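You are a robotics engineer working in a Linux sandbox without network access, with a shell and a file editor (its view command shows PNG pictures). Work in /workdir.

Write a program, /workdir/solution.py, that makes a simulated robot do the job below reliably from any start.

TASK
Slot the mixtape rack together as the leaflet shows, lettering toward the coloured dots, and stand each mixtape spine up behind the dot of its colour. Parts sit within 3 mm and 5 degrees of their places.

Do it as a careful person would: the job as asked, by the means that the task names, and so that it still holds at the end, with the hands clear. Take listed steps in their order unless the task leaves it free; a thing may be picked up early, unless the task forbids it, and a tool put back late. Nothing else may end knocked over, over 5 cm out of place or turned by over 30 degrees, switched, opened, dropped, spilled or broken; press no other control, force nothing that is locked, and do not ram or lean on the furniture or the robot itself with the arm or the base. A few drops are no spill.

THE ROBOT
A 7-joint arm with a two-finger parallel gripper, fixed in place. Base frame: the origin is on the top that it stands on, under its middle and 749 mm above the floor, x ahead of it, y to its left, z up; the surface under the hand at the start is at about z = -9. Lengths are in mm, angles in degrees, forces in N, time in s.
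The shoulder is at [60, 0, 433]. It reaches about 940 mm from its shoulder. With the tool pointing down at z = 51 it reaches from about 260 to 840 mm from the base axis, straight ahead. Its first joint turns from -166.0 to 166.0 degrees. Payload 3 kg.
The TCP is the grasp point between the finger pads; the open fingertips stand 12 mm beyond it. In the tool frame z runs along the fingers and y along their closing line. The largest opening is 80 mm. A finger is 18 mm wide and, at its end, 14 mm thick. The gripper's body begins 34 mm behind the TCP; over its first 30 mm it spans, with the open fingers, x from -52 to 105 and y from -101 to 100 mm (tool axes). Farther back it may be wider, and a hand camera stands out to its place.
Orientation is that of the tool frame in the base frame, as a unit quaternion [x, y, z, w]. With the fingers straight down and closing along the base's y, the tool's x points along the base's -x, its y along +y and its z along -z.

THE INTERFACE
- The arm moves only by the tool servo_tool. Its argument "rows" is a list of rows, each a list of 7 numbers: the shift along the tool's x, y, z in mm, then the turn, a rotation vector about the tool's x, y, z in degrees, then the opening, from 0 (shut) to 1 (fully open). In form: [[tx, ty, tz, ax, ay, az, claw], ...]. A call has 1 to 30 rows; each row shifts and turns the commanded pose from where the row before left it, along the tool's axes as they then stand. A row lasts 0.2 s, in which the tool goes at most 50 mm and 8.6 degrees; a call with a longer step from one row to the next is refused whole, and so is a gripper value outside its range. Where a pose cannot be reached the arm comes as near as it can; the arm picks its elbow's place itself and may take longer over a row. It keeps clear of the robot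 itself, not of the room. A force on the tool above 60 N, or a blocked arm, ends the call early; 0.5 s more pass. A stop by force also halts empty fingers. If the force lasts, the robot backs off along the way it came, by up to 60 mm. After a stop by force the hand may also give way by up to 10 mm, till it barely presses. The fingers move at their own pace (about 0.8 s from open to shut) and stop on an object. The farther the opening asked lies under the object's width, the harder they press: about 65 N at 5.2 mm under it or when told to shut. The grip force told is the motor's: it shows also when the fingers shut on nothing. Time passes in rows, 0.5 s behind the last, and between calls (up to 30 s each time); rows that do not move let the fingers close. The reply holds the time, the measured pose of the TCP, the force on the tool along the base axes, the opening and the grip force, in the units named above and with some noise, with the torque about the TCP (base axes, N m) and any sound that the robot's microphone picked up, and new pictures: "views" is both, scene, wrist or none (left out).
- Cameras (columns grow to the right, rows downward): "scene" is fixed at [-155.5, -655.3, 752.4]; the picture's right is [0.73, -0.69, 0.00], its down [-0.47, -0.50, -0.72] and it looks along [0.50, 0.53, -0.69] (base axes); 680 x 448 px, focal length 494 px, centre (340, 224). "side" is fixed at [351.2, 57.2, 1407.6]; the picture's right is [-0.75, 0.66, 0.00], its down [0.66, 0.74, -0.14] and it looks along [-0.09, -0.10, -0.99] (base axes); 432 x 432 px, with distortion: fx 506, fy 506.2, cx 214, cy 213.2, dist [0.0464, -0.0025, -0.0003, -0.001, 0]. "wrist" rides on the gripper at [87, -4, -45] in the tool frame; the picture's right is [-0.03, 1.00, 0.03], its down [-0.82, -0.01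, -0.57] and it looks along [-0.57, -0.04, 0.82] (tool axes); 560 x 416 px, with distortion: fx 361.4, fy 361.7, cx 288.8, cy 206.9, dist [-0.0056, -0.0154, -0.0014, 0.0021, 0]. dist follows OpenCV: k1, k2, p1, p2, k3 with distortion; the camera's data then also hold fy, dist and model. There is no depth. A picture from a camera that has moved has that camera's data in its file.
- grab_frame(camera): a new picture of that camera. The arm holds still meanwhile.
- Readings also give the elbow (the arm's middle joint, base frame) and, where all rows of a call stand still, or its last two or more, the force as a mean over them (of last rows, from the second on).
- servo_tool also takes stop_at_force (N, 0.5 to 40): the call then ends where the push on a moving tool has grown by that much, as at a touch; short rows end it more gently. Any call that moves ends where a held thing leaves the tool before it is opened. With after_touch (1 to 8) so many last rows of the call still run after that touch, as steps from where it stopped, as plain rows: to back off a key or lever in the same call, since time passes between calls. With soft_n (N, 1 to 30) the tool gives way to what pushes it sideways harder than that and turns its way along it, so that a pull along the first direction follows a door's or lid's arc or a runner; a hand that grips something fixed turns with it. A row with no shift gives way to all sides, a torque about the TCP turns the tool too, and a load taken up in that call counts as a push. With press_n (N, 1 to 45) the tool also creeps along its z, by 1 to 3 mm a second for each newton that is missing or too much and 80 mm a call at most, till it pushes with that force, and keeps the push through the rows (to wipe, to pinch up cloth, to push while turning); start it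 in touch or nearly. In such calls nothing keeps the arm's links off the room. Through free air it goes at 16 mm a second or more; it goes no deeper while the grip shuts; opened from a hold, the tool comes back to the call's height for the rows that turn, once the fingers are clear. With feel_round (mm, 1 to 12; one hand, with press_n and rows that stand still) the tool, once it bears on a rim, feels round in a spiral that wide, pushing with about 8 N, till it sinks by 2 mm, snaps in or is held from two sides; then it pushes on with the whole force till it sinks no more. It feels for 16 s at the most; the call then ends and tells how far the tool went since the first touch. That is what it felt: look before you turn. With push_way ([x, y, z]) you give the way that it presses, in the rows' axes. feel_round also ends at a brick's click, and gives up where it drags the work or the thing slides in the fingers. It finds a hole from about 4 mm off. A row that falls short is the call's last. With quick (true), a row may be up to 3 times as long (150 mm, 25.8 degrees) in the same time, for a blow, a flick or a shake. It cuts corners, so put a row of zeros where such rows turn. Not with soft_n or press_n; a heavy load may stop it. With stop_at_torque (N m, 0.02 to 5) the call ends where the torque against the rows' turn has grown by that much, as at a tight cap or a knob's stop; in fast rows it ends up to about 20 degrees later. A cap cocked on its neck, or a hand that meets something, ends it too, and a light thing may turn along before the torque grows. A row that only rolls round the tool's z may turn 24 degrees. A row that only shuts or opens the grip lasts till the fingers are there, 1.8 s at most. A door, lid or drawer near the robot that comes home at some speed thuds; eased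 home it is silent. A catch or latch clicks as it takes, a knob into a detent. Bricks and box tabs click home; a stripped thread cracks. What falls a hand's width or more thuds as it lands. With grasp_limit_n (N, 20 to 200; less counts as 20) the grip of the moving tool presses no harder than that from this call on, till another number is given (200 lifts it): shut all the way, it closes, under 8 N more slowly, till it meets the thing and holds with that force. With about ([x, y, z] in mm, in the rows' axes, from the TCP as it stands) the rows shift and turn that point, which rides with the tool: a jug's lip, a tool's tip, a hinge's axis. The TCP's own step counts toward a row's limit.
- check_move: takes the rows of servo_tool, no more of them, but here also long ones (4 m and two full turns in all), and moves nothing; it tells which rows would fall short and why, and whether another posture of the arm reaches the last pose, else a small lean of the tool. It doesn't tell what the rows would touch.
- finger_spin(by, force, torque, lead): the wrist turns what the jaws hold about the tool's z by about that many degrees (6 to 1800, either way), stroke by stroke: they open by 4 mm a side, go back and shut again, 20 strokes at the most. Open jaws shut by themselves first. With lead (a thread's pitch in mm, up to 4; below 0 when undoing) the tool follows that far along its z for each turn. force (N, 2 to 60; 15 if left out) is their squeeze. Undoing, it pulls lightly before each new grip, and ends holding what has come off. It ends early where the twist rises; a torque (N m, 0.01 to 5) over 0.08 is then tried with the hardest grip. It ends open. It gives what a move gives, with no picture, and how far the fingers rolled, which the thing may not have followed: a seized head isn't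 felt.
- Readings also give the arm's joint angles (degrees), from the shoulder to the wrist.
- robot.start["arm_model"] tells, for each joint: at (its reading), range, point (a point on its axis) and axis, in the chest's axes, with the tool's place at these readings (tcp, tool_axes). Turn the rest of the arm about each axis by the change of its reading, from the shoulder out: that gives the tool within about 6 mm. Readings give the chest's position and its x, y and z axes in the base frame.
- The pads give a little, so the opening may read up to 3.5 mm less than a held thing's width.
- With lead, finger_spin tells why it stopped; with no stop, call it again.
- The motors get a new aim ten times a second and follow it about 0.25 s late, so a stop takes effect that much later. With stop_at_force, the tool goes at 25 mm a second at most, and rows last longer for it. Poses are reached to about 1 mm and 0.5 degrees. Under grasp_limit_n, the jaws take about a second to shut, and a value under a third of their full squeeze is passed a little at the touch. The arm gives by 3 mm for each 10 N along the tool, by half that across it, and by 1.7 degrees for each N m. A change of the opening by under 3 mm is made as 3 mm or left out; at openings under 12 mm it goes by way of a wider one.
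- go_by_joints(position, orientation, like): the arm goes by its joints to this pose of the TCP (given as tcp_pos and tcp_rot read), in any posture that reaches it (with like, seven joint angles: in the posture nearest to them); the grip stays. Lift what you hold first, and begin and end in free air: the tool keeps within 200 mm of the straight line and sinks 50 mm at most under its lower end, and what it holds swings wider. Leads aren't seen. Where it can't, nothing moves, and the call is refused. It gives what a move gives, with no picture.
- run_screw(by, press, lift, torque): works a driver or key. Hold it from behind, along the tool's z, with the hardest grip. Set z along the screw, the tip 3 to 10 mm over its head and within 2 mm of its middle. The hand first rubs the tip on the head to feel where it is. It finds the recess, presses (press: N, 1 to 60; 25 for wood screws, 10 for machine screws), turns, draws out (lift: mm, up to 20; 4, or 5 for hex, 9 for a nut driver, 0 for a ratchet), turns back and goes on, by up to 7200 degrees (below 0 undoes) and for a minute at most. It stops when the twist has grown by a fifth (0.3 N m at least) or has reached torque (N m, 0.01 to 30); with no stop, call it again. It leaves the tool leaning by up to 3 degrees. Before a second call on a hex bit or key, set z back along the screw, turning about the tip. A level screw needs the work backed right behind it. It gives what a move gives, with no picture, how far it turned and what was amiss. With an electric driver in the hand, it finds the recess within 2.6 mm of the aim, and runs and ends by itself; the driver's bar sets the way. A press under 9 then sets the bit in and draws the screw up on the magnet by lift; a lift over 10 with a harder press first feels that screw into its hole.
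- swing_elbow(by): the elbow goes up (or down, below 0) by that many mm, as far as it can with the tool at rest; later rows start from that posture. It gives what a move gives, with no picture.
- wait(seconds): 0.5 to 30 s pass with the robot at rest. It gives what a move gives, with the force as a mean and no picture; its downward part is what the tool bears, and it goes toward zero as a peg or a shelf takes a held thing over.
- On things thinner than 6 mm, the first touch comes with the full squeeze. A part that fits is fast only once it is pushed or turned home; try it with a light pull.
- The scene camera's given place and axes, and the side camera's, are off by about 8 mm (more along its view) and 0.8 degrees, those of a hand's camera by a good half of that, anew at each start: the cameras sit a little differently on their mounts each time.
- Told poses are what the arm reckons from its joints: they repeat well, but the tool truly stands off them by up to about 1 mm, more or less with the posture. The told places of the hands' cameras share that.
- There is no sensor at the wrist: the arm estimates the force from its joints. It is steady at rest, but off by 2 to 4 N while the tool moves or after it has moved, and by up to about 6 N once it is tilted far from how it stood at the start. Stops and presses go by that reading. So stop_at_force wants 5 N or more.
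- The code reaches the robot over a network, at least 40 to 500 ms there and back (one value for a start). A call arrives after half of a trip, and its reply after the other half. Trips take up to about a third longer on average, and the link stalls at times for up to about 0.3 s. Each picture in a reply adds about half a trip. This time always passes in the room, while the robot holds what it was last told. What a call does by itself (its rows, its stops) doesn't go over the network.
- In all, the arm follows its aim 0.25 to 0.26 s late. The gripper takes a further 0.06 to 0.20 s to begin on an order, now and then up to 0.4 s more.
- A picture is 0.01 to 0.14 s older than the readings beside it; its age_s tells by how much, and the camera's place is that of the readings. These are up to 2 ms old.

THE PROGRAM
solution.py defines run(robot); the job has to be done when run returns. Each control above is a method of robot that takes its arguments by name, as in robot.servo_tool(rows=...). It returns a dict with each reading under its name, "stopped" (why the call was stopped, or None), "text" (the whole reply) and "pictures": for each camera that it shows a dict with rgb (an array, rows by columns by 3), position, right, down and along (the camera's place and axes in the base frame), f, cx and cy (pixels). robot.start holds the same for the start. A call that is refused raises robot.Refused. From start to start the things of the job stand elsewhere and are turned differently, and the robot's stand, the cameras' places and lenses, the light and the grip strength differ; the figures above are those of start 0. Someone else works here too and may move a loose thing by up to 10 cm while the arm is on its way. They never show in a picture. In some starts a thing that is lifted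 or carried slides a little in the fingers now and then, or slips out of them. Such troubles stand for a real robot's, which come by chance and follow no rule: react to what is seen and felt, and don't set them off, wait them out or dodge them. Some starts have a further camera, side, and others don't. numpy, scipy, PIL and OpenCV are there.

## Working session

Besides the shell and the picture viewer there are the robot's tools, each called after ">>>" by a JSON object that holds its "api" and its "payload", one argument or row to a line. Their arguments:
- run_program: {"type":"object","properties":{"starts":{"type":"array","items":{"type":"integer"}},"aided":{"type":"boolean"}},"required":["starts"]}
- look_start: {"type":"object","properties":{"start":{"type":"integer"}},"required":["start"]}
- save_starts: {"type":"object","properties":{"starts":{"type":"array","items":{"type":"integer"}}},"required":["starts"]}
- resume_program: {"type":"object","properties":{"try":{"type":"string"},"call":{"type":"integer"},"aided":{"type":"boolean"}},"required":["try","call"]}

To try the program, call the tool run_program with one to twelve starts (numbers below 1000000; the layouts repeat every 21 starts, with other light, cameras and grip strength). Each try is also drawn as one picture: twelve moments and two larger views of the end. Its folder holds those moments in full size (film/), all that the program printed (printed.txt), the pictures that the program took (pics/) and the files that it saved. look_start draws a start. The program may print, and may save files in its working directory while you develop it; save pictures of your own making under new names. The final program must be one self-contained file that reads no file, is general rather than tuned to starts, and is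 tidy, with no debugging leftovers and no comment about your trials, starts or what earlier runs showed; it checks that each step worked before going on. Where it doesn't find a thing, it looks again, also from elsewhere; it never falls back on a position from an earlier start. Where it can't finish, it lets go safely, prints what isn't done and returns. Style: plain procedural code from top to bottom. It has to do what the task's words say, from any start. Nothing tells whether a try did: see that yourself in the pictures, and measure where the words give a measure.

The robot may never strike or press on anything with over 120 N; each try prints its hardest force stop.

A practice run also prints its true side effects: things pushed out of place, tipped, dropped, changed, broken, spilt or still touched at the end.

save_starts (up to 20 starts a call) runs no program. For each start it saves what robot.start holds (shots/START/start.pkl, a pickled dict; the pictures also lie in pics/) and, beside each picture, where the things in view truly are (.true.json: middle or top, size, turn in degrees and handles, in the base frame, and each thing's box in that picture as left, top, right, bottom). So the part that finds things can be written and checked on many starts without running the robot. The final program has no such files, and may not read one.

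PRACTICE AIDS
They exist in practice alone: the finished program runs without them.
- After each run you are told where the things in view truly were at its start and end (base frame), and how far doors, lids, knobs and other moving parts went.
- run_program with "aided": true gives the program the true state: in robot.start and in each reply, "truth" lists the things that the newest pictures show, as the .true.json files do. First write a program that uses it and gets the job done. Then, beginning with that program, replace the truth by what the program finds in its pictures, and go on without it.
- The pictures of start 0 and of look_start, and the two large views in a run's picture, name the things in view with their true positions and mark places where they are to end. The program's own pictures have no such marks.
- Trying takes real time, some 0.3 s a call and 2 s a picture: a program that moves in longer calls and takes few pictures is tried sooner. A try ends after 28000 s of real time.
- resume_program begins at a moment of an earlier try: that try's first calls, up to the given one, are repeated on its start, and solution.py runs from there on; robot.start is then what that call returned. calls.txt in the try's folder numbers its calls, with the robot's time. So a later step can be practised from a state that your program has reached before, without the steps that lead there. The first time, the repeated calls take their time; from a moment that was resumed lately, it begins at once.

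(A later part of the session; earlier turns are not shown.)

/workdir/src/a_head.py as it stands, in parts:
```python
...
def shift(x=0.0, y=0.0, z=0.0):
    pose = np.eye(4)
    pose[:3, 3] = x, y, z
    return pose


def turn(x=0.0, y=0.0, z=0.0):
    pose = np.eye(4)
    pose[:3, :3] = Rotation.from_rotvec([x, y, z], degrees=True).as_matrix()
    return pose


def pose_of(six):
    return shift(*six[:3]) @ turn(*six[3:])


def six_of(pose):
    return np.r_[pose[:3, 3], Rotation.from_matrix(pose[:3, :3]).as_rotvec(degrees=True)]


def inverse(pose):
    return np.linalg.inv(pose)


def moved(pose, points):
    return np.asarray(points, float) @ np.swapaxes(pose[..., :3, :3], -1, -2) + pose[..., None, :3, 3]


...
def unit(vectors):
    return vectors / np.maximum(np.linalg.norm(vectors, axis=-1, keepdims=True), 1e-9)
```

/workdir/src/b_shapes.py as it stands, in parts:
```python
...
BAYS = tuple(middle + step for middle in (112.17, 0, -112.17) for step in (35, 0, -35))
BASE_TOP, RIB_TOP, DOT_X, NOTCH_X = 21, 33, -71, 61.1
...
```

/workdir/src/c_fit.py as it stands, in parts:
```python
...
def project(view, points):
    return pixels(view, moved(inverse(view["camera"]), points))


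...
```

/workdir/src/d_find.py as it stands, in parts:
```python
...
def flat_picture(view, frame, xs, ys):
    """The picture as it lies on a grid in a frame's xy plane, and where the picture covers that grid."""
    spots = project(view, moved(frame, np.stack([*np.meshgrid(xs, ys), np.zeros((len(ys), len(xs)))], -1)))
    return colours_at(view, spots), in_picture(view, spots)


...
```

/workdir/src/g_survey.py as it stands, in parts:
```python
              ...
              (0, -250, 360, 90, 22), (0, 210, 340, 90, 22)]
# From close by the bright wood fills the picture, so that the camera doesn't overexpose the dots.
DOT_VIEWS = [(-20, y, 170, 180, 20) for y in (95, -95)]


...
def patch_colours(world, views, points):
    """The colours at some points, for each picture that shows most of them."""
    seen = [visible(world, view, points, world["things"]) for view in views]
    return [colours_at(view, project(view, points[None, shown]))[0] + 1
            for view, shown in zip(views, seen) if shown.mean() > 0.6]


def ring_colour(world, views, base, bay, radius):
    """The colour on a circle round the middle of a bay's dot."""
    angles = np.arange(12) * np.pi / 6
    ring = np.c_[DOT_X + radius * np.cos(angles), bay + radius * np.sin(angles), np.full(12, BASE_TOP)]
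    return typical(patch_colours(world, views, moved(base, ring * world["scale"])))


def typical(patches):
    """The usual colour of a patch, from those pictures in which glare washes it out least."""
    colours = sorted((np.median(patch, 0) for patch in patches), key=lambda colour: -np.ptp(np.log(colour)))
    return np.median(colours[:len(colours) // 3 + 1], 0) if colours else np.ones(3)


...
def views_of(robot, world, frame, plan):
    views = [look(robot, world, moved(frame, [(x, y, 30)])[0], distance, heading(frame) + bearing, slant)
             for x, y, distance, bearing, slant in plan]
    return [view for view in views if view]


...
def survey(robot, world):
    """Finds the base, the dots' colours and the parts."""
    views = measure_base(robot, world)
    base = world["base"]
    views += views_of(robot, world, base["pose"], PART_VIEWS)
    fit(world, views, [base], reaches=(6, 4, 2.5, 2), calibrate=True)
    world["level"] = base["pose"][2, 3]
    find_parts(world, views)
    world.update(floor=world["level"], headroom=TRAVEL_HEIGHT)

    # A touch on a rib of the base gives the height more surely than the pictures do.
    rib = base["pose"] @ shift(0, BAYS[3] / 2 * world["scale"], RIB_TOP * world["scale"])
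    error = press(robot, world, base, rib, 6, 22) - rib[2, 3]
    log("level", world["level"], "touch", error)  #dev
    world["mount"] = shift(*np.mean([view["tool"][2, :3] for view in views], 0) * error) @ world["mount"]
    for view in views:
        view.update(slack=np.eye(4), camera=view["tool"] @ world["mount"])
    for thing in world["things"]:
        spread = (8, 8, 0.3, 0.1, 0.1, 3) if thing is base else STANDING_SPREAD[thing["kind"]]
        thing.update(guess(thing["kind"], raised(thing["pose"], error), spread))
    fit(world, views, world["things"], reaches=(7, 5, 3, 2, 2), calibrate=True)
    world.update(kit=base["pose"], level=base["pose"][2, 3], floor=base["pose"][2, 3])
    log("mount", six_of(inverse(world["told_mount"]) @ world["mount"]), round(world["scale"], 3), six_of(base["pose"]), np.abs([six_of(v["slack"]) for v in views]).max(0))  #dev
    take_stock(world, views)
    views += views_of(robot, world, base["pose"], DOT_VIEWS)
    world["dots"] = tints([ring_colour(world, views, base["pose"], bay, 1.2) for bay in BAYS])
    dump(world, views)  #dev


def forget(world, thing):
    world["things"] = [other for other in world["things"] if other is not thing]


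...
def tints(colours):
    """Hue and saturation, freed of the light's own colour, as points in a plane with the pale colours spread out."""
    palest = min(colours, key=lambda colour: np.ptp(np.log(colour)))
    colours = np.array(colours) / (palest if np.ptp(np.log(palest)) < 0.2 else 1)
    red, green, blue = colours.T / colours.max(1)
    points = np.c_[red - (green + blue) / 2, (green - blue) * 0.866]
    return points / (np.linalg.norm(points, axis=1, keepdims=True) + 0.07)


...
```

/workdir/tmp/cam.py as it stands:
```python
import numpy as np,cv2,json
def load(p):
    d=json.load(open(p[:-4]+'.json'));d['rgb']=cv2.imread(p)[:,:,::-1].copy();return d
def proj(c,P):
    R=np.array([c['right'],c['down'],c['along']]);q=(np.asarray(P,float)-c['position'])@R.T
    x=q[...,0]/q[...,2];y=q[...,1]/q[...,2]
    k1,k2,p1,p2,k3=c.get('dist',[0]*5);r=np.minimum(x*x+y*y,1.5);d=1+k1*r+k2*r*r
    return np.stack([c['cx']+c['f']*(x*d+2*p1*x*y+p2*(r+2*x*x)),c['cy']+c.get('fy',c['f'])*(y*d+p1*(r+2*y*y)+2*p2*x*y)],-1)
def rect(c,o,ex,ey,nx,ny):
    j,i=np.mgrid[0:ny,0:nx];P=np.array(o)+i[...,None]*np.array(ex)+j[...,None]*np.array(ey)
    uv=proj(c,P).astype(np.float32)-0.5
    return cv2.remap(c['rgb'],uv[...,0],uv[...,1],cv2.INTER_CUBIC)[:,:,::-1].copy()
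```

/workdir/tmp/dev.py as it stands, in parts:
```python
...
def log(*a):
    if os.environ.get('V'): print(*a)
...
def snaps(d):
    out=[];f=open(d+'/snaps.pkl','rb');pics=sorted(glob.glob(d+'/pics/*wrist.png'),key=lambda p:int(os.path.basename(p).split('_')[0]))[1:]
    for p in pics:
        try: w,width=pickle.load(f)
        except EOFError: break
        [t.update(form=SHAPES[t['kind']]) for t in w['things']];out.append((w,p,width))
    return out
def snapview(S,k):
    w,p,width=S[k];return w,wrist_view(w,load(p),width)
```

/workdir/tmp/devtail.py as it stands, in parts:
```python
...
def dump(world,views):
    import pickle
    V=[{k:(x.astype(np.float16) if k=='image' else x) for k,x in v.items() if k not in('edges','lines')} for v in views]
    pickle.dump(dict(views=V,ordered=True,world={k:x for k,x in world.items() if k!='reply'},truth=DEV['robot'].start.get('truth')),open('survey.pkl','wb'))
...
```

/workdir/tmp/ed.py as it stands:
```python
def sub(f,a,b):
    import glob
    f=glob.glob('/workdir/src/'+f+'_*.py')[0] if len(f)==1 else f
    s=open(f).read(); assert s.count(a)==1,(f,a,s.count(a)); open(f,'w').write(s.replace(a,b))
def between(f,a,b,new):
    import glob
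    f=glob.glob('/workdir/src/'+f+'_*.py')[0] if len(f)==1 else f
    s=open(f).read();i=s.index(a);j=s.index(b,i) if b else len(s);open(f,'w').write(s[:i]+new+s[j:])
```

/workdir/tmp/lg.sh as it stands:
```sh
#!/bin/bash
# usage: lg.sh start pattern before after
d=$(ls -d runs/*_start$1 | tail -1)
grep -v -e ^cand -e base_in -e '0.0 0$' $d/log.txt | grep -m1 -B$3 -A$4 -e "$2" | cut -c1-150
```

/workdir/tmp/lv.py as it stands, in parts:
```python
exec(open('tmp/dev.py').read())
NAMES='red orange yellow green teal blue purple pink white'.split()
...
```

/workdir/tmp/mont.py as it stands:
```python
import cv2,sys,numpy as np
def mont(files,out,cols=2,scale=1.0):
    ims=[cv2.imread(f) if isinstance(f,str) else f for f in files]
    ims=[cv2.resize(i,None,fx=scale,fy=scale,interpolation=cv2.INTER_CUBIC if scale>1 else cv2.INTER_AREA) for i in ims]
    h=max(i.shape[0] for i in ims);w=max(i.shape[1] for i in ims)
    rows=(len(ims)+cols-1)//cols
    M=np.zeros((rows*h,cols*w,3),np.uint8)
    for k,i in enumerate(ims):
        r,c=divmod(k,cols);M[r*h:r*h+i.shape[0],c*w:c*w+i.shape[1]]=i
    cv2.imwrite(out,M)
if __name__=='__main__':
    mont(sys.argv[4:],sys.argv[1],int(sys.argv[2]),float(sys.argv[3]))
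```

View /workdir/tmp/m.png

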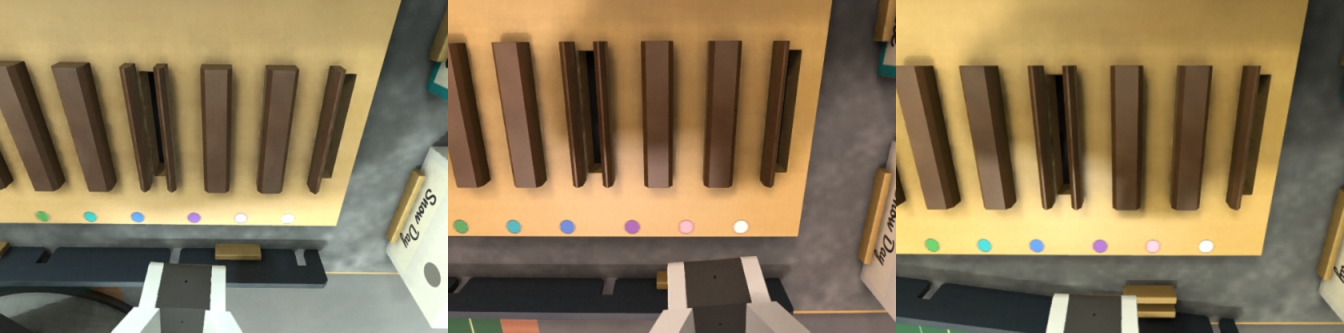

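```bash
cd /workdir; cat > tmp/t6.py <<'EOF'
exec(open('tmp/dev.py').read())
S=snaps('runs/022_start23')
out=[];ims=[]
for k in range(9,len(S)):
    w,v=snapview(S,k);bay=BAYS[-2]
    a=np.arange(12)*np.pi/6
    ring=moved(w['base']['pose'],np.c_[DOT_X+1.2*np.cos(a),bay+1.2*np.sin(a),np.full(12,BASE_TOP)]*w['scale'])
    p=patch_colours(w,[v],ring)
    if p: print('  ',k+1,np.median(p[0],0).round().astype(int).tolist(),'ang',int(np.degrees(np.arccos(unit(v['camera'][:3,3]-ring[0])[2]))),'camtilt',int(np.degrees(np.arccos(-v['camera'][2,2]))),'d',int(np.linalg.norm(v['camera'][:3,3]-ring[0])),'mean',int(v['image'].mean()),project(v,ring[:1])[0].astype(int),moved(inverse(w['kit']),[v['camera'][:3,3]])[0].astype(int))
EOF
python3 tmp/t6.py
```

```text
   11 [256, 255, 255] ang 42 camtilt 31 d 214 mean 123 [301 269] [ 76 -97 179]
   20 [256, 254, 255] ang 36 camtilt 3 d 464 mean 97 [ 15 133] [-25 161 396]
   38 [256, 256, 256] ang 14 camtilt 35 d 218 mean 124 [372   9] [ -93 -160  231]
   39 [256, 256, 256] ang 23 camtilt 36 d 141 mean 117 [425  40] [ -92 -160  150]
   40 [255, 255, 255] ang 19 camtilt 35 d 171 mean 116 [399  23] [ -92 -161  183]
   42 [256, 241, 246] ang 42 camtilt 17 d 496 mean 120 [366 356] [247  -3 387]
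   44 [256, 255, 254] ang 39 camtilt 35 d 351 mean 125 [108 171] [ 61  68 293]
   45 [256, 245, 254] ang 47 camtilt 35 d 299 mean 113 [ 71 220] [ 63  70 222]
   46 [255, 254, 254] ang 25 camtilt 39 d 294 mean 112 [369  89] [  -3 -217  286]
   47 [256, 192, 211] ang 38 camtilt 42 d 362 mean 109 [395 153] [130  -3 303]
   48 [256, 254, 250] ang 19 camtilt 5 d 461 mean 123 [187 253] [-176    3  454]
   49 [256, 191, 214] ang 31 camtilt 6 d 192 mean 92 [300 363] [-94 -15 184]
   58 [253, 203, 221] ang 33 camtilt 15 d 436 mean 121 [481 221] [-192 -320  381]
   62 [256, 225, 246] ang 33 camtilt 15 d 434 mean 137 [480 214] [-182 -320  382]
```

```bash
cd /workdir; cat > tmp/t6.py <<'EOF'
exec(open('tmp/dev.py').read())
S=snaps('runs/022_start23')
ims=[]
for k in (11,38,39,45,46,47,49,58):
    w,v=snapview(S,k-1)
    c,_=flat_picture(v,w['base']['pose']@shift(z=BASE_TOP*w['scale']-3.4)@turn(z=-90),np.arange(60,170,.25),np.arange(-90,-50,.25))
    ims.append(c[:,:,::-1].astype(np.uint8))
mont(ims,'tmp/m.png',2,1)
EOF
python3 tmp/t6.py
```

```text
(no output)
```

View /workdir/tmp/m.png

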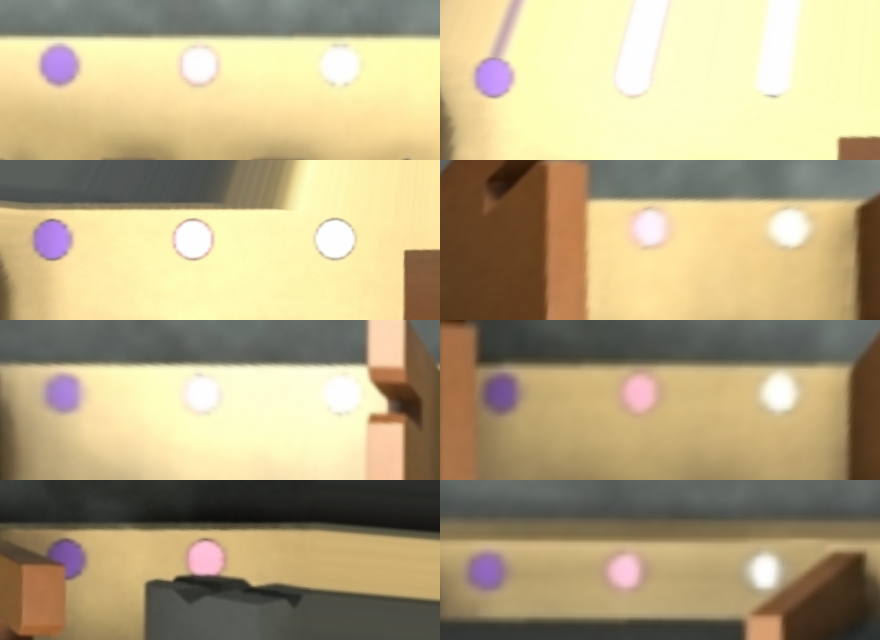

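```bash
cd /workdir; python3 - <<'EOF'
exec(open('/workdir/tmp/ed.py').read())
sub('g','''# From close by the bright wood fills the picture, so that the camera doesn't overexpose the dots.
DOT_VIEWS = [(-20, y, 170, 180, 20) for y in (95, -95)]
''','')
sub('g','''    views += views_of(robot, world, base["pose"], DOT_VIEWS)
    world["dots"] = tints([ring_colour(world, views, base["pose"], bay, 1.2) for bay in BAYS])
''','''    read_dots(robot, world, views)
''')
sub('g','''def forget(''','''def read_dots(robot, world, views):
    """Takes the dots' colours. In full light two may look alike; they are looked at from all sides, so the hand shades them."""
    base = world["base"]["pose"]
    for count, (slant, bearing) in enumerate(itertools.product((35, 12, 50), (180, 0, 90, -90, 135, -45, 45, -135))):
        world["dots"] = tints([ring_colour(world, views, base, bay, 1.2) for bay in BAYS])
        unlike, pair = min((np.linalg.norm(world["dots"][a] - world["dots"][b]), (a, b))
                           for a, b in itertools.combinations(range(len(BAYS)), 2))
        log("dots", unlike, pair)  #dev
        if unlike > 0.25:
            break
        x, y = np.array([DOT_X, BAYS[pair[count % 2]]]) * world["scale"]
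        views += views_of(robot, world, base, [(x, y, 160, bearing, slant)])


def forget(''')
sub('g','colours[:len(colours) // 3 + 1]','colours[:2]')
sub('g','''    return points / (np.linalg.norm(points, axis=1, keepdims=True) + 0.07)''','''    saturation = np.linalg.norm(points, axis=1, keepdims=True)
    return np.c_[points / (saturation + 0.07), 0.7 * saturation]''')
sub('g',"as points in a plane with the pale colours spread out","as points whose distance tells how unlike they are")
EOF
cat > tmp/t6.py <<'EOF'
exec(open('tmp/dev.py').read())
for d in sorted(glob.glob('runs/022_*')):
    D=pickle.load(open(d+'/survey.pkl','rb'));w=D['world'];views=D['views'][:9]
    for v in views: v['image']=v['image'].astype(np.float32)
    w['dots']=tints([ring_colour(w, views, w['base']['pose'], bay, 1.2) for bay in BAYS])
    print(d,min((round(np.linalg.norm(w["dots"][a] - w["dots"][b]),2), (a, b)) for a, b in itertools.combinations(range(len(BAYS)), 2)))
    for v in views: v['image']=v['image'].astype(np.float16)
    pickle.dump(D,open(d+'/survey.pkl','wb'))
EOF
python3 tmp/t6.py; python3 tmp/lv.py 022 | cut -d' ' -f1,12-; tmp/lg.sh 24 TROUBLE 6 48
```

```text
runs/022_start22 (np.float32(0.44), (1, 2))
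runs/022_start23 (np.float32(0.05), (7, 8))
runs/022_start24 (np.float32(0.4), (1, 2))
runs/022_start25 (np.float32(0.31), (1, 2))
runs/022_start26 (np.float32(0.42), (0, 1))
runs/022_start27 (np.float32(0.43), (1, 2))
runs/022_start28 (np.float32(0.38), (0, 1))
runs/022_start29 (np.float32(0.38), (1, 2))
runs/022_start31 (np.float32(0.4), (1, 2))
runs/022_start32 (np.float32(0.45), (1, 2))
runs/022_start33 (np.float32(0.26), (7, 8))
runs/022_start34 (np.float32(0.38), (0, 1))
022_start22 16 True 0.34 orange
022_start23 16 True 0.06 pink
022_start24 16 True 0.30 orange
022_start25 16 True 0.18 orange
022_start26 16 True 0.35 orange
022_start27 16 True 0.35 orange
022_start28 16 True 0.24 orange
022_start29 16 True 0.27 orange
022_start31 16 True 0.29 orange
022_start32 16 True 0.28 orange
022_start33 16 True 0.23 pink
022_start34 16 True 0.22 orange
take divider [14.0 0.0 52.8 -0.0 -160.0 -0.0] 0 0 8 5.8
 snap 12 t 87.4
  refit divider  [0.3 -0.2 -0.1 -0.1 -0.0 0.1] 0.97 53
  width 7.8 7.8 [0.4, 0.2, 1.0]
  !! 97.2 {'stopped in row 6': 'the held thing left the tool; the commanded pose is now the measured one'} [300.4, 69.4, 97.6]
  lifted [0.0, 0.0, -0.4] 0.0 stopped in row 6: the held thing left the tool; the commanded pose is now the measured one
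TROUBLE divider 1 the fingers don't hold it [300.4 69.4 97.6 8.3 -159.5 1.8]
 snap 13 t 105.8
 snap 14 t 107.5
 snap 15 t 109.8
  refit base  [-0.2 -0.4 -0.0 -0.0 -0.0 0.0] 0.96 575
  refit sign  [0.7 -0.5 -0.1 0.0 -0.2 -0.2] 0.93 144
  refit rail  [0.2 0.2 0.3 0.1 -0.2 0.1] 0.94 156
  refit divider  [-0.1 -0.0 -0.4 0.4 0.2 0.0] 0.94 216
  refit divider  [-0.4 -0.5 -0.4 -0.1 0.1 0.1] 0.98 246
  refit divider  [0.3 1.1 -0.2 0.5 -0.1 0.1] 0.94 262
take divider [14.0 0.0 52.8 -0.0 -160.0 -0.0] 0 0 8 5.5
 snap 16 t 118.6
  refit divider  [-0.3 0.5 0.0 0.1 0.1 -0.0] 0.91 53
  width 7.8 7.8 [-0.2, -0.3, 0.6]
  lifted [0.0, -0.7, -0.6] 7.8 None
 snap 17 t 136.0
  refit divider held [0.6 -0.0 0.5 0.1 -0.2 0.0] 0.96 46
  true [0.0 -0.1 0.2] 0 1.192
  refit base  [-0.1 0.1 0.2 -0.0 0.1 0.0] 0.99 158
 snap 18 t 140.4
  refit divider held [0.1 0.3 1.0 0.4 -0.9 0.2] 0.94 46
  true [-0.2 -0.4 -1.1] 0 0.192
  refit base  [0.3 0.4 0.2 0.1 0.1 0.0] 0.96 84
  end [6.7 -0.5 -13.4 -0.2 0.2 -0.4] STOP [0.3, 0.3, 1.2]
  pressed 20 [4.1 -0.3 -11.9 0.0 0.2 -0.1] STOP [2.2, 2.8, 3.3]
  pressed 30 [0.4 -0.4 -8.8 0.0 0.1 -0.1] STOP [-0.4, -0.6, -3.3]
  pressed 40 [-0.1 -0.4 -8.6 0.1 0.1 -0.1] STOP [-0.3, -0.4, -3.1]
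 snap 19 t 159.3
  refit base  [-0.3 -1.1 0.1 -0.0 0.2 0.2] 0.88 210
  refit divider  [-1.0 0.2 5.0 -0.2 5.7 -0.1] 0.92 56
  misfit [-0.7 0.3 20.5 -1.4 0.1 5.3]
 snap 20 t 182.0
  refit base  [-1.2 -0.6 -0.8 0.2 0.2 -0.1] 0.94 263
  refit divider  [-2.6 -0.1 3.3 0.0 -0.0 -0.1] 0.93 55
  misfit [-2.9 0.4 24.1 -3.7 -0.1 8.9]
 snap 21 t 205.0
  refit base  [-0.2 0.3 0.3 0.1 -0.1 0.1] 0.97 263
  refit divider  [0.3 -0.6 -5.2 -0.4 0.2 -0.1] 0.97 55
  misfit [-3.1 -0.1 19.1 -3.9 -0.9 3.4]
 snap 22 t 226.7
  refit base  [0.6 0.5 0.5 0.1 -0.2 0.1] 0.97 264
  refit divider  [0.5 0.2 -0.1 0.2 -0.7 -0.0] 0.96 55
  misfit [-2.7 0.1 18.1 -3.4 -0.7 4.1]
 snap 23 t 248.2
  refit base  [0.0 -0.2 0.1 0.0 -0.2 0.0] 0.98 264
  refit divider  [-0.0 -0.1 0.5 -0.1 -0.2 -0.0] 1.0 55
  misfit [-2.7 -0.0 18.2 -3.3 -0.8 4.8]
TROUBLE divider 1 it doesn't sit right [294.4 2.8 237.5 8.7 -161.8 -1.1]
 snap 24 t 251.1
```

```bash
cd /workdir; cat > tmp/st.py <<'EOF'
exec(open('tmp/dev.py').read())
import re
def arr(l): return np.array(re.search(r'\[([^\]]*)\]',l).group(1).split(),float)
for kind in sys.argv[2:]:
  for d in sorted(glob.glob('runs/'+sys.argv[1]+'_*')):
    cur=None;out=''
    for l in open(d+'/log.txt'):
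        if l.startswith('take'): cur=l.split()[1];G=pose_of(arr(l))[:3,:3]
        if cur!=kind: continue
        if l.startswith('  end'): v=G@arr(l)[:3];out+=' | %.1f %.1f %.1f'%tuple(v)
        if l.startswith('  pressed'): out+=' >%.1f'%(G@arr(l)[:3])[2]
    print(kind,d[14:],out)
EOF
python3 tmp/st.py 022 divider sign rail
```

```text
divider 22  | -1.1 0.2 0.7 >-1.5 | 1.2 -0.5 10.2 >-0.3 | 0.3 -0.4 0.6 >-0.0 | 0.8 -0.5 11.4 >-0.2
divider 23  | 0.6 -0.0 15.4 >11.2 >11.2 >10.1 | 0.1 0.0 0.2 >0.2 | 0.5 0.2 -0.5 >-0.6 | -0.2 0.2 13.4 >-0.6
divider 24  | -1.7 -0.5 14.9 >12.6 >8.4 >8.0
divider 25  | -0.6 -0.1 -0.3 >-0.3 | 0.1 -0.2 -0.1 >-0.4 | -1.1 -0.3 11.0 >-1.7 | 0.1 0.0 -0.3 >-0.3
divider 26  | 0.4 -0.1 0.1 >0.1 | 0.8 -0.1 0.4 >0.4 | 0.0 -0.1 -0.0 >-0.2 | -0.8 0.0 -1.2 >-1.2
divider 27  | 0.1 0.1 -0.4 >-0.3 | -0.2 -0.2 -1.0 >-1.1 | -0.2 0.2 -0.6 >-0.8 | 0.5 0.1 12.6 >-0.7
divider 28  | -0.2 0.1 0.3 >-1.0 | 0.2 0.2 -0.6 >-0.6 | -0.1 0.6 12.3 >-1.1 | 0.4 -0.3 -0.3 >-0.9
divider 29  | 0.3 0.3 0.2 >0.2 | 0.1 0.1 0.6 >0.1 | 0.2 0.1 -0.5 >-0.5 | -0.4 0.3 -0.5 >-0.6
divider 31  | 0.1 0.0 -1.0 >-1.1 | 0.0 0.2 13.1 >-0.4 | -0.1 0.1 0.1 >-0.1 | -0.8 0.1 -1.3 >-1.4
divider 32  | -0.5 -0.4 -0.7 >-0.7 | 0.2 0.2 -0.3 >-0.5 | -0.3 -0.1 -0.7 >-0.7 | 0.7 0.2 8.6 >-0.7
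divider 33  | 0.4 -0.3 0.7 >0.6 | -0.3 0.1 0.0 >0.0 | 0.0 0.2 0.0 >-0.1 | 0.5 0.0 -0.9 >-1.0
divider 34  | 0.3 -0.2 -1.2 >-1.2 | 0.1 -0.1 -0.9 >-1.0 | -0.0 0.5 -1.3 >-1.3 | 0.1 -0.2 -1.5 >-1.5
sign 22  | 0.1 -0.1 0.4 >0.3
sign 23  | 0.6 -0.2 0.9 >0.8
sign 24 
sign 25  | 0.3 0.0 0.4 >0.2
sign 26  | -0.3 -0.2 0.5 >0.7
sign 27  | 0.2 -0.3 0.9 >0.8
sign 28  | 0.3 -0.2 0.3 >0.2
sign 29  | 0.0 0.0 -0.3 >-0.5
sign 31  | 0.5 0.5 0.6 >0.5
sign 32  | -0.7 -0.2 -1.1 >-1.2
sign 33  | -0.4 -0.2 -0.3 >-0.3
sign 34  | 0.3 -0.1 -0.4 >-0.4
rail 22  | 0.1 0.0 0.1 >-0.0
rail 23  | -0.3 -0.1 15.7 >0.4
rail 24 
rail 25  | -1.2 0.4 0.4 >0.4
rail 26  | 0.1 -0.1 0.0 >0.0
rail 27  | 0.5 -0.3 -0.5 >-0.6
rail 28  | -0.3 0.1 15.2 >-0.2
rail 29  | -0.8 0.7 0.1 >0.2
rail 31  | 0.8 0.2 19.2 >3.4 >3.4 >3.2
rail 32  | -0.2 0.2 -0.4 >-1.5
rail 33  | 0.1 -0.4 -1.3 >-1.4
rail 34  | 0.6 -0.0 13.6 >-0.6
```

```bash
cd /workdir; grep -n " 1[34][0-9]\.. s" runs/022_start24/calls.txt | tr '\n' ';'; cat src/a_head.py > solution.py; cat >> solution.py <<'EOF'
def told_tool(reply):
    pose = shift(*reply["tcp_pos"])
    pose[:3, :3] = Rotation.from_quat(reply["tcp_rot"]).as_matrix()
    return pose
def run(robot):
    np.set_printoptions(suppress=True,precision=2)
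    A=told_tool(robot.start)
    def go(d,n,**k):
        nonlocal A
        r=robot.servo_tool(rows=[[*(A[:3,:3].T@np.array(d)/n).tolist(),0,0,0,0]]*n,**k);A=shift(*d)@A
        T=told_tool(r);print(d,n,k,T[:3,3]-A[:3,3],six_of(inverse(A)@T)[3:])
    go((0,0,-80),16,stop_at_force=9)
    for i in range(4): go((0,0,-5),4,stop_at_force=9)
    go((0,0,0),2);go((0,0,0),2)
    go((0,0,20),4)
    go((0,0,-20),16,stop_at_force=9)
    go((0,0,20),4)
    go((0,0,-20),16)
    go((1,0,0),2);go((1,0,0),2);go((-1,0,0),2);go((-1,0,0),2)
EOF
```

```text
59:59 133.8 s servo_tool;60:60 134.5 s servo_tool;61:61 136.0 s go_by_joints;62:62 136.1 s grab_frame;63:63 140.4 s servo_tool;64:64 140.4 s grab_frame;65:65 145.6 s servo_tool;66:66 148.2 s servo_tool;
```

>>> {"api": "resume_program", "payload": {
  "try": "022_start24",
  "call": 62
}}

```text
start 24: the program ran to its end; ended at 161 s after 15 calls; force stops 0; side effects: wj rack wall3 is still touched; picture: runs/023_start24/film.png
truly, at the start (base frame, mm): rack divider middle [274.0, 209.0, 39.0], turned -175.0 degrees; rack divider middle [272.0, 161.0, 39.0], turned -175.0 degrees; rack divider middle [283.0, 115.0, 39.0], turned -175.0 degrees; rack divider middle [287.0, 68.0, 39.0], turned -174.0 degrees; front rail middle [180.0, -173.0, 26.0], turned 95.0 degrees; rack sign middle [438.0, -148.0, 58.0], turned 95.0 degrees; red mixtape middle [418.0, -533.0, 43.0], turned -175.0 degrees; orange mixtape middle [266.0, -491.0, 43.0], turned -174.0 degrees; yellow mixtape middle [411.0, -458.0, 43.0], turned -175.0 degrees; green mixtape middle [263.0, -454.0, 43.0], turned -175.0 degrees; teal mixtape middle [404.0, -384.0, 43.0], turned -175.0 degrees; blue mixtape middle [270.0, -528.0,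 43.0], turned -175.0 degrees; purple mixtape middle [414.0, -496.0, 43.0], turned -175.0 degrees; pink mixtape middle [407.0, -421.0, 43.0], turned -175.0 degrees; white mixtape middle [259.0, -417.0, 43.0], turned -175.0 degrees; mixtape rack leaflet middle [585.0, -33.0, 125.0], turned -83.0 degrees
truly, at the end (base frame, mm): rack divider middle [274.0, 209.0, 39.0], turned -175.0 degrees; rack divider middle [272.0, 161.0, 39.0], turned -175.0 degrees; rack divider middle [283.0, 115.0, 39.0], turned -175.0 degrees; rack divider middle [292.0, 3.0, 63.0], turned -175.0 degrees; front rail middle [180.0, -173.0, 26.0], turned 95.0 degrees; rack sign middle [438.0, -148.0, 58.0], turned 95.0 degrees; red mixtape middle [418.0, -533.0, 43.0], turned -175.0 degrees; orange mixtape middle [266.0, -491.0, 43.0], turned -174.0 degrees; yellow mixtape middle [411.0, -458.0, 43.0], turned -175.0 degrees; green mixtape middle [263.0, -454.0, 43.0], turned -175.0 degrees; teal mixtape middle [404.0, -384.0, 43.0], turned -175.0 degrees; blue mixtape middle [270.0, -528.0, 43.0], turned -175.0 degrees; purple mixtape middle [414.0, -496.0, 43.0], turned -175.0 degrees; pink mixtape middle [407.0, -421.0, 43.0], turned -175.0 degrees; white mixtape middle [259.0, -417.0, 43.0], turned -175.0 degrees; tape rack base middle [309.0, -161.0, 25.0], turned -85.0 degrees
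(0, 0, -80) 16 {'stop_at_force': 9} [ 0.6 -0.4 -0.8] [ 0.02 -0.   -0.11]
(0, 0, -5) 4 {'stop_at_force': 9} [ 0.4 -0.7 -0.5] [ 0.02 -0.   -0.11]
(0, 0, -5) 4 {'stop_at_force': 9} [ 0.   0.  -0.7] [ 0.02 -0.   -0.11]
(0, 0, -5) 4 {'stop_at_force': 9} [ 0.1 -0.6  0. ] [-0.  0. -0.]
(0, 0, -5) 4 {'stop_at_force': 9} [ 0.4 -0.2 -0.8] [ 0.02 -0.   -0.11]
(0, 0, 0) 2 {} [ 0.4 -0.2 -0.7] [ 0.02 -0.   -0.11]
(0, 0, 0) 2 {} [ 0.3 -0.2 -0.7] [ 0.02 -0.   -0.11]
(0, 0, 20) 4 {} [ 0.2 -0.2 -0.4] [ 0.02 -0.   -0.11]
(0, 0, -20) 16 {'stop_at_force': 9} [ 0.1 -0.4 -0.9] [ 0.02 -0.   -0.11]
(0, 0, 20) 4 {} [ 0.1 -0.4 -1.4] [-0.  0. -0.]
(0, 0, -20) 16 {} [-0.7 -0.4 -1. ] [ 0.02 -0.   -0.11]
(1, 0, 0) 2 {} [-1.1 -0.9 -0.8] [-0.  0. -0.]
(1, 0, 0) 2 {} [-0.7 -0.4 -1.1] [-0.  0. -0.]
(-1, 0, 0) 2 {} [-0.6  0.1 -1.2] [ 0.02 -0.   -0.11]
(-1, 0, 0) 2 {} [-1.  -0.4 -1.4] [ 0.02 -0.   -0.11]
```

```bash
cd /workdir; rm -rf runs/023_start24; tmp/lg.sh 25 TROUBLE 7 60 | grep -v -e "refit \(base\|sign\|rail\|divider\)" -e snap | awk '!/refit tape/ || p {print} {p=/take/}'; echo; tmp/lg.sh 27 TROUBLE 22 14;  echo; tmp/lg.sh 29 "sit right" 26 0
```

```text
  misfit [-0.4 -0.2 0.7 -0.4 0.1 0.1]
take tape [7.0 0.0 64.5 177.3 -0.0 31.3] 0 0 8 4.1
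  refit tape  [-0.0 0.2 -0.3 0.1 -0.1 0.2] 1.0 20
  width 16.8 16.8 [0.0, -1.6, 2.5]
  !! 639.5 {'stopped in row 9': 'the held thing left the tool; the commanded pose is now the measured one'} [395.1, 151.7, 114.3]
  lifted [-0.7, -0.4, -0.9] 0.0 stopped in row 9: the held thing left the tool; the commanded pose is now the measured one
TROUBLE the mixtape for dot 6 the fingers don't hold it [395.1 151.7 114.3 -9.3 -159.8 -2.3]
take tape [0.0 0.0 64.5 177.3 -0.0 31.3] 0 0 8 4.0
  refit tape  [0.0 -0.3 -0.3 0.0 -0.1 -0.1] 1.0 18
  width 16.8 16.8 [-1.1, -0.8, 2.8]
  !! 679.1 {'stopped in row 8': 'the held thing left the tool; the commanded pose is now the measured one'} [400.8, 152.0, 116.3]
  lifted [-1.5, -1.9, -1.7] 0.0 stopped in row 8: the held thing left the tool; the commanded pose is now the measured one
TROUBLE the mixtape for dot 6 the fingers don't hold it [400.8 152.0 116.3 -9.7 -159.5 -1.6]
take tape [7.0 0.0 64.5 -179.3 0.0 15.7] 0 1 8 3.7
  refit tape  [-0.1 0.2 0.5 -0.1 0.4 0.0] 0.97 28
  width 16.8 16.8 [-1.6, -1.1, 1.6]
  !! 718.8 {'stopped in row 1': 'the held thing left the tool; the commanded pose is now the measured one'} [406.4, 150.6, 83.7]
  lifted [-0.1, 0.2, -0.4] 0.0 stopped in row 1: the held thing left the tool; the commanded pose is now the measured one
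TROUBLE the mixtape for dot 6 the fingers don't hold it [406.4 150.6 83.7 -178.5 9.7 16.5]
END real 723 cpu 63

 snap 32 t 328.4
  refit sign held [-0.0 0.0 0.0 0.0 -0.0 0.0] 1.0 21
  true [-1.0 0.6 -0.3] 0 1.17
  refit base  [-0.1 0.0 -0.3 -0.0 -0.0 0.0] 0.94 214
  end [-0.2 -0.3 -0.9 0.1 -0.0 -0.1] STOP [2.1, 0.3, 3.6]
  pressed 20 [-0.5 0.0 -0.8 0.1 -0.0 -0.1] STOP [-1.6, -0.1, 10.4]
 snap 33 t 352.6
  refit base  [0.2 0.9 0.4 0.2 -0.0 0.1] 0.89 531
  refit sign  [0.3 -0.3 0.3 0.9 -0.1 -0.2] 0.96 56
  misfit [0.3 0.2 0.7 0.3 -0.8 1.5]
 snap 34 t 356.7
 snap 35 t 361.9
  refit rail  [0.3 0.5 -0.1 0.4 0.0 -0.0] 0.91 164
take rail [-15.0 0.0 28.9 0.0 170.0 0.0] 0 1 8 7.8
 snap 36 t 370.9
  refit rail  [-0.8 -0.4 -0.5 -0.5 -0.1 -0.0] 0.96 61
  width 5.7 5.8 [1.1, -0.3, 0.0]
  lifted [2.1, -1.1, -0.6] 5.7 None
 snap 37 t 393.2
  refit rail held [0.0 -0.1 0.4 0.1 0.3 0.2] 0.89 18
  true [-0.0 0.1 0.2] 0 1.141
  refit base  [0.2 -1.1 0.5 -0.1 -0.1 0.3] 0.56 217
TROUBLE the front rail the rack is not where it was [265.9 -135.8 187.9 -133.4 110.6 11.7]
  !! 397.7 {'out of reach, approached as far as the arm can': 'row 9 (row 9: joint 5, 6 at its end (1 is at the shoulder); short by 4.0 mm and 0.0 deg
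  !! 433.5 {'out of reach, approached as far as the arm can': 'row 26 (row 26: joint 5, 6 at its end (1 is at the shoulder); short by 4.0 mm and 0.0 d
 snap 38 t 438.1
 snap 39 t 442.6
 snap 40 t 448.2
  refit base  [1.0 -0.3 0.4 -0.1 -0.8 0.8] 0.57 1514
  refit base  [11.8 -0.0 0.3 -0.1 0.2 4.6] 0.94 1517
  refit tape  [0.3 -0.5 0.2 0.1 0.1 -0.1] 0.9 32
  refit tape  [0.1 0.8 -0.2 -0.1 -0.1 -0.1] 1.0 37
  refit tape  [0.1 -1.5 0.0 -0.0 0.0 -0.9] 1.0 7
  refit tape  [0.4 0.2 0.0 0.0 -0.1 -0.3] 1.0 17
  refit sign  [-0.1 0.3 -0.9 -0.4 0.2 0.1] 0.99 153
  refit divider  [-0.9 0.3 -1.6 -0.8 0.8 0.7] 0.93 156
  refit divider  [-0.6 -0.0 0.4 0.0 0.1 0.2] 0.94 149

  refit divider  [0.1 -0.1 0.1 0.0 0.0 0.1] 1.0 27
  refit tape  [-0.1 0.0 -0.2 0.1 0.0 -0.1] 0.98 78
  refit tape  [0.1 0.0 -0.2 -0.0 0.0 -0.0] 0.99 78
  refit tape  [0.0 0.1 -0.1 -0.0 -0.0 0.1] 0.99 78
  refit tape  [0.1 -0.1 -0.0 -0.1 0.0 0.0] 0.99 77
  refit tape  [0.1 0.1 -0.3 0.0 -0.0 0.0] 0.94 89
  refit tape  [-0.1 0.1 -0.2 0.0 -0.0 0.0] 0.94 72
take tape [0.0 0.0 62.5 0.0 180.0 0.0] 0 0 8 5.6
 snap 48 t 529.8
  refit tape  [0.1 -0.1 0.5 0.0 0.0 -0.2] 0.99 28
  width 16.2 16.3 [0.2, 0.0, 0.5]
  lifted [-0.5, 1.1, -2.5] 16.2 None
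  refused [-119.0 -12.0 55.7 161.3 22.2 27.0 -71.0] [-78.5 9.4 57.4 152.7 159.8 -23.5 -170.0] it found no way there; nothing moved
  refused [-94.9 -1.1 52.9 156.9 91.4 1.2 -120.7] [-78.5 9.4 57.4 152.7 159.8 -23.5 -170.0] it found no way there; nothing moved
 snap 49 t 553.6
  refit tape held [0.1 0.1 -0.1 0.0 -0.2 0.0] 1.0 18
  true [-0.6 -0.4 0.4] 0 0.493
  refit base  [-0.4 0.0 -0.6 0.0 0.2 0.1] 0.91 272
 snap 50 t 558.0
  refit tape held [-0.4 0.0 0.3 0.0 -0.4 0.1] 1.0 18
  true [0.2 -0.3 0.3] 0 0.493
  end [1.8 0.3 -1.3 0.1 0.0 0.1] None [0.1, -0.1, 2.5]
 snap 51 t 572.9
  refit base  [0.1 0.1 -0.3 0.1 0.0 0.0] 0.82 277
  refit tape  [-2.9 0.1 -0.5 -0.6 0.6 -0.0] 0.99 20
  misfit [-2.9 0.2 1.4 -2.9 0.1 0.3]
TROUBLE the mixtape for dot 1 it doesn't sit right [280.3 -115.1 160.6 -20.1 -178.2 -0.2]
```

```bash
cd /workdir; cat > tmp/fin.py <<'EOF'
exec(open('tmp/dev.py').read())
NAMES='red orange yellow green teal blue purple pink white'.split()
for d in sorted(glob.glob('runs/'+sys.argv[1]+'_*')):
    S=snaps(d);T={}
    for tr in [s[0]['truth'] for s in S]+[pickle.load(open(d+'/end.pkl','rb'))]:
        for t in tr or []: T[t['name']]=t
    w=S[-1][0];s=w['scale'];o=''
    for n,b in zip(NAMES,BAYS):
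        t=T.get(n+' mixtape')
        e=moved(inverse(w['base']['pose']),[t['centre']])[0]-np.array([0,b,56])*s
        if np.linalg.norm(e)<15: o+=' | %.0f %.0f %.1f t%d'%(*e,t['tilt'])
    print(d[14:],o)
EOF
python3 tmp/fin.py 022; tail -12 runs/022_start33/log.txt | cut -c1-120;  tmp/lg.sh 32 TROUBLE 4 0; tmp/lg.sh 34 "round it" 4 0; tmp/lg.sh 34 "sit right" 24 0 | grep -v snap; tmp/lg.sh 31 "sit right" 8 0
```

```text
22  | -1 0 0.7 t0 | -1 0 0.7 t0 | 0 -0 -0.4 t0 | 0 -0 -0.5 t0 | -1 -0 0.5 t0 | 0 0 -0.6 t0 | 0 0 0.4 t0 | 1 -0 0.3 t0 | -0 -0 1.3 t0
23  | 1 -1 -3.9 t0
24 
25  | -1 -1 -1.7 t0 | -1 -0 -1.4 t0 | -1 -1 -0.1 t1 | -2 -0 -0.8 t0 | 0 -0 -0.6 t0
26  | -1 -1 0.7 t1 | 0 -0 -0.3 t0 | -1 -1 0.7 t1 | -0 0 0.7 t0 | -1 0 -0.3 t0 | -1 -0 -0.3 t0 | -1 1 0.7 t0 | 1 1 0.7 t2 | -1 1 -0.4 t0
27  | 0 0 -0.1 t0 | -0 0 -0.1 t0 | -0 -0 -0.2 t0 | 1 0 -0.2 t0 | -0 0 -0.3 t0 | -1 0 -0.3 t0 | -2 0 -0.4 t0 | -0 0 -0.4 t0 | 0 -0 -0.5 t0
28  | -2 1 1.8 t0 | -1 0 1.6 t1 | -1 0 2.4 t0 | -2 -0 1.2 t0 | -2 -0 -0.0 t0 | -2 1 -0.2 t0 | -1 0 0.6 t0 | -1 0 -0.6 t0 | -1 0 0.2 t1
29  | -1 1 -0.1 t1
31  | -1 -0 0.1 t1 | -1 -0 1.1 t0 | -2 -1 -0.9 t0 | 0 -0 -0.9 t0 | 0 -0 -0.9 t0 | -1 -1 -0.9 t1 | -2 -1 -0.9 t0 | -0 -0 -0.9 t0 | -1 0 0.1 t0
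32 
33  | -1 -0 -0.0 t0 | -1 -0 -0.2 t0 | -1 -0 -0.3 t1 | 1 0 -0.4 t0 | 0 -0 -0.5 t0 | -1 -1 -0.6 t0 | -1 -1 -0.7 t0 | 1 -0 -0.8 t0 | -1 -1 1.1 t1
34  | -3 -1 1.3 t0 | -1 -1 0.2 t0 | -0 -0 0.1 t0 | -0 -1 0.9 t0 | 0 -0 0.8 t0 | -2 -0 -0.3 t0 | 0 -1 0.6 t0 | -0 -0 0.4 t0 | -0 -1 -0.7 t0
  refit tape held [0.5 0.1 0.2 -0.1 -0.1 -0.1] 0.94 24
  true [-0.2 -0.9 1.4] 1 1.763
  refit base  [0.2 0.1 0.6 0.1 -0.1 -0.0] 0.89 227
 snap 74 t 833.5
  refit tape held [0.0 0.0 -0.1 -0.0 0.0 -0.0] 0.97 24
  true [-0.8 -0.7 0.4] 1 0.763
  end [0.6 0.5 -1.1 0.1 0.0 0.1] None [-0.7, 0.3, 1.4]
 snap 75 t 848.0
  refit base  [-0.2 0.0 -0.3 0.0 -0.0 0.0] 0.78 224
  refit tape  [-0.6 0.0 -0.0 -0.0 -0.0 -0.0] 0.9 33
  misfit [-0.6 0.1 1.1 -0.6 -0.0 1.2]
END real 917 cpu 90
  misfit [0.3 -0.3 -0.4 0.3 -0.4 -0.2]
take tape [14.0 0.0 62.7 -0.0 -160.0 -0.0] 6 1 8 17.8
 snap 40 t 399.0
  refit tape  [-0.0 -0.2 0.5 0.0 0.2 0.1] 0.97 34
TROUBLE the mixtape for dot 1 the fingers did not get round it [283.9 -792.9 94.3 169.7 -9.5 29.6]
  misfit [-1.0 -0.1 0.1 -1.0 0.2 0.1]
take tape [21.0 0.0 60.8 -0.0 -150.0 -0.0] -3 1 8 10.3
 snap 68 t 658.8
  refit tape  [-0.1 -0.1 0.4 0.0 -0.0 0.1] 1.0 16
TROUBLE the mixtape for dot 6 the fingers did not get round it [849.3 226.7 85.4 148.6 -72.2 42.5]
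  true [0.1 -0.1 0.7] 2 4.624
  refit base  [-0.1 -0.2 0.3 0.1 0.0 -0.0] 0.91 188
  end [-0.2 0.5 1.3 0.2 0.1 0.0] None [-4.8, 0.7, 2.3]
  pressed 20 [-0.2 0.5 1.3 0.2 0.1 -0.0] STOP [-4.5, 0.2, 0.9]
  refit base  [0.1 -0.2 -0.3 0.1 -0.1 0.0] 0.91 389
  refit divider  [-2.4 -0.1 2.7 -0.0 1.9 0.3] 0.91 81
  misfit [-2.3 -0.5 5.1 -2.4 0.2 0.3]
  refit base  [-0.1 0.2 0.1 0.0 0.1 -0.1] 0.93 503
  refit divider  [2.3 0.3 2.6 -0.2 -1.0 -0.3] 0.96 49
  misfit [0.1 0.2 6.4 0.0 0.1 4.1]
  refit base  [-0.7 -0.9 -0.3 -0.2 0.2 0.1] 0.94 483
  refit divider  [0.6 -0.9 0.7 -0.7 -0.3 0.1] 0.94 49
  misfit [0.7 -0.7 6.7 0.7 -0.7 5.1]
  refit base  [0.4 1.9 -0.2 0.2 -0.0 -0.2] 0.92 477
  refit divider  [-0.1 0.1 -0.2 0.2 0.2 -0.0] 0.95 74
  misfit [0.5 -0.6 6.7 0.5 -0.6 4.8]
  refit base  [0.1 -1.2 0.4 0.0 -0.0 0.2] 0.94 488
  refit divider  [0.2 0.8 -0.2 0.9 -0.2 0.1] 0.95 48
  misfit [0.7 0.2 6.3 0.7 0.2 4.7]
TROUBLE divider 3 it doesn't sit right [609.5 42.1 229.3 163.1 -67.2 11.3]
 snap 46 t 462.9
  refit tape held [0.0 -0.0 -0.2 -0.0 0.3 0.0] 0.96 9
  true [0.2 0.1 0.2] 0 1.282
  end [-1.6 -0.7 -0.7 -0.3 -0.0 0.2] None [-0.6, 0.7, 4.8]
 snap 47 t 477.1
  refit base  [-0.2 0.5 0.1 0.0 -0.0 -0.1] 0.9 238
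  refit tape  [2.6 -0.1 0.2 0.2 -0.0 0.1] 1.0 12
  misfit [2.6 -0.2 0.9 2.6 -0.0 0.9]
TROUBLE the mixtape for dot 1 it doesn't sit right [275.8 -392.0 161.7 5.6 179.2 0.0]
```

```bash
cd /workdir; tmp/lg.sh 34 "sit right" 34 0 | grep -e snap -e take -e held -e true| tr '\n' ' '; cat > tmp/t6.py <<'EOF'
exec(open('tmp/dev.py').read())
S=snaps('runs/022_start34')
for k in range(20,36):
    w=S[k][0]
    print(k+1,[(t['centre'],t['tilt'],t['foot_top_z']) for t in w['truth'] if t['name'] in('rack divider','tape rack base') and np.hypot(t['centre'][0]-580,t['centre'][1]-70)<50],w['base']['pose'][:3,3])
EOF
python3 tmp/t6.py
```

```text
 snap 20 t 158.7  snap 21 t 174.5   refit divider held [-0.6 0.0 -2.1 0.0 2.5 0.2] 0.88 53   true [0.6 -0.1 2.2] 0 0.624  snap 22 t 178.9   refit divider held [0.4 0.0 1.2 0.0 -2.2 -0.1] 1.0 51   true [0.1 -0.1 0.7] 2 4.624  snap 23 t 193.3  snap 24 t 211.0  snap 25 t 226.6  snap 26 t 242.8  snap 27 t 259.1 21 [([591.0, 82.0, 160.0], 0, [131.0, 189.0]), ([550.0, 48.0, 22.0], 0, [7.0, 38.0])] [550.36  48.07   7.28]
22 [([592.0, 79.0, 82.0], 2, [51.0, 113.0]), ([550.0, 48.0, 22.0], 0, [7.0, 38.0])] [549.96  47.41   6.91]
23 [([592.0, 81.0, 40.0], 0, [11.0, 69.0]), ([550.0, 47.0, 22.0], 0, [7.0, 38.0])] [550.2   47.41   7.22]
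24 [([592.0, 81.0, 40.0], 0, [11.0, 69.0]), ([550.0, 47.0, 22.0], 0, [7.0, 38.0])] [550.31  47.59   6.95]
25 [([591.0, 81.0, 40.0], 0, [11.0, 69.0]), ([550.0, 47.0, 22.0], 0, [7.0, 38.0])] [550.19  47.38   7.05]
26 [([591.0, 81.0, 40.0], 0, [11.0, 69.0]), ([551.0, 47.0, 22.0], 0, [7.0, 38.0])] [551.3   47.37   6.73]
27 [([591.0, 81.0, 40.0], 0, [11.0, 69.0]), ([551.0, 47.0, 22.0], 0, [7.0, 38.0])] [549.58  46.53   6.54]
28 [([591.0, 81.0, 40.0], 0, [11.0, 69.0]), ([551.0, 47.0, 22.0], 0, [7.0, 38.0])] [550.46  47.38   6.93]
29 [([591.0, 81.0, 40.0], 0, [11.0, 69.0]), ([551.0, 47.0, 22.0], 0, [7.0, 38.0])] [550.46  47.38   6.93]
30 [([591.0, 81.0, 40.0], 0, [11.0, 69.0]), ([551.0, 47.0, 22.0], 0, [7.0, 38.0])] [550.46  47.38   6.93]
31 [([591.0, 81.0, 40.0], 0, [11.0, 69.0]), ([551.0, 47.0, 22.0], 0, [7.0, 38.0])] [550.33  47.5    6.81]
32 [([591.0, 81.0, 40.0], 0, [11.0, 69.0])] [550.57  47.38   6.74]
33 [([591.0, 81.0, 40.0], 0, [11.0, 69.0]), ([551.0, 47.0, 22.0], 0, [7.0, 38.0])] [550.57  47.38   6.74]
34 [([591.0, 81.0, 40.0], 0, [11.0, 69.0]), ([551.0, 47.0, 22.0], 0, [7.0, 38.0])] [550.    47.09   7.23]
35 [([592.0, 81.0, 40.0], 0, [11.0, 69.0]), ([551.0, 48.0, 22.0], 0, [7.0, 38.0])] [550.28  47.49   7.03]
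36 [([592.0, 81.0, 40.0], 0, [11.0, 69.0]), ([551.0, 48.0, 22.0], 0, [7.0, 38.0])] [550.44  47.64   7.04]
```

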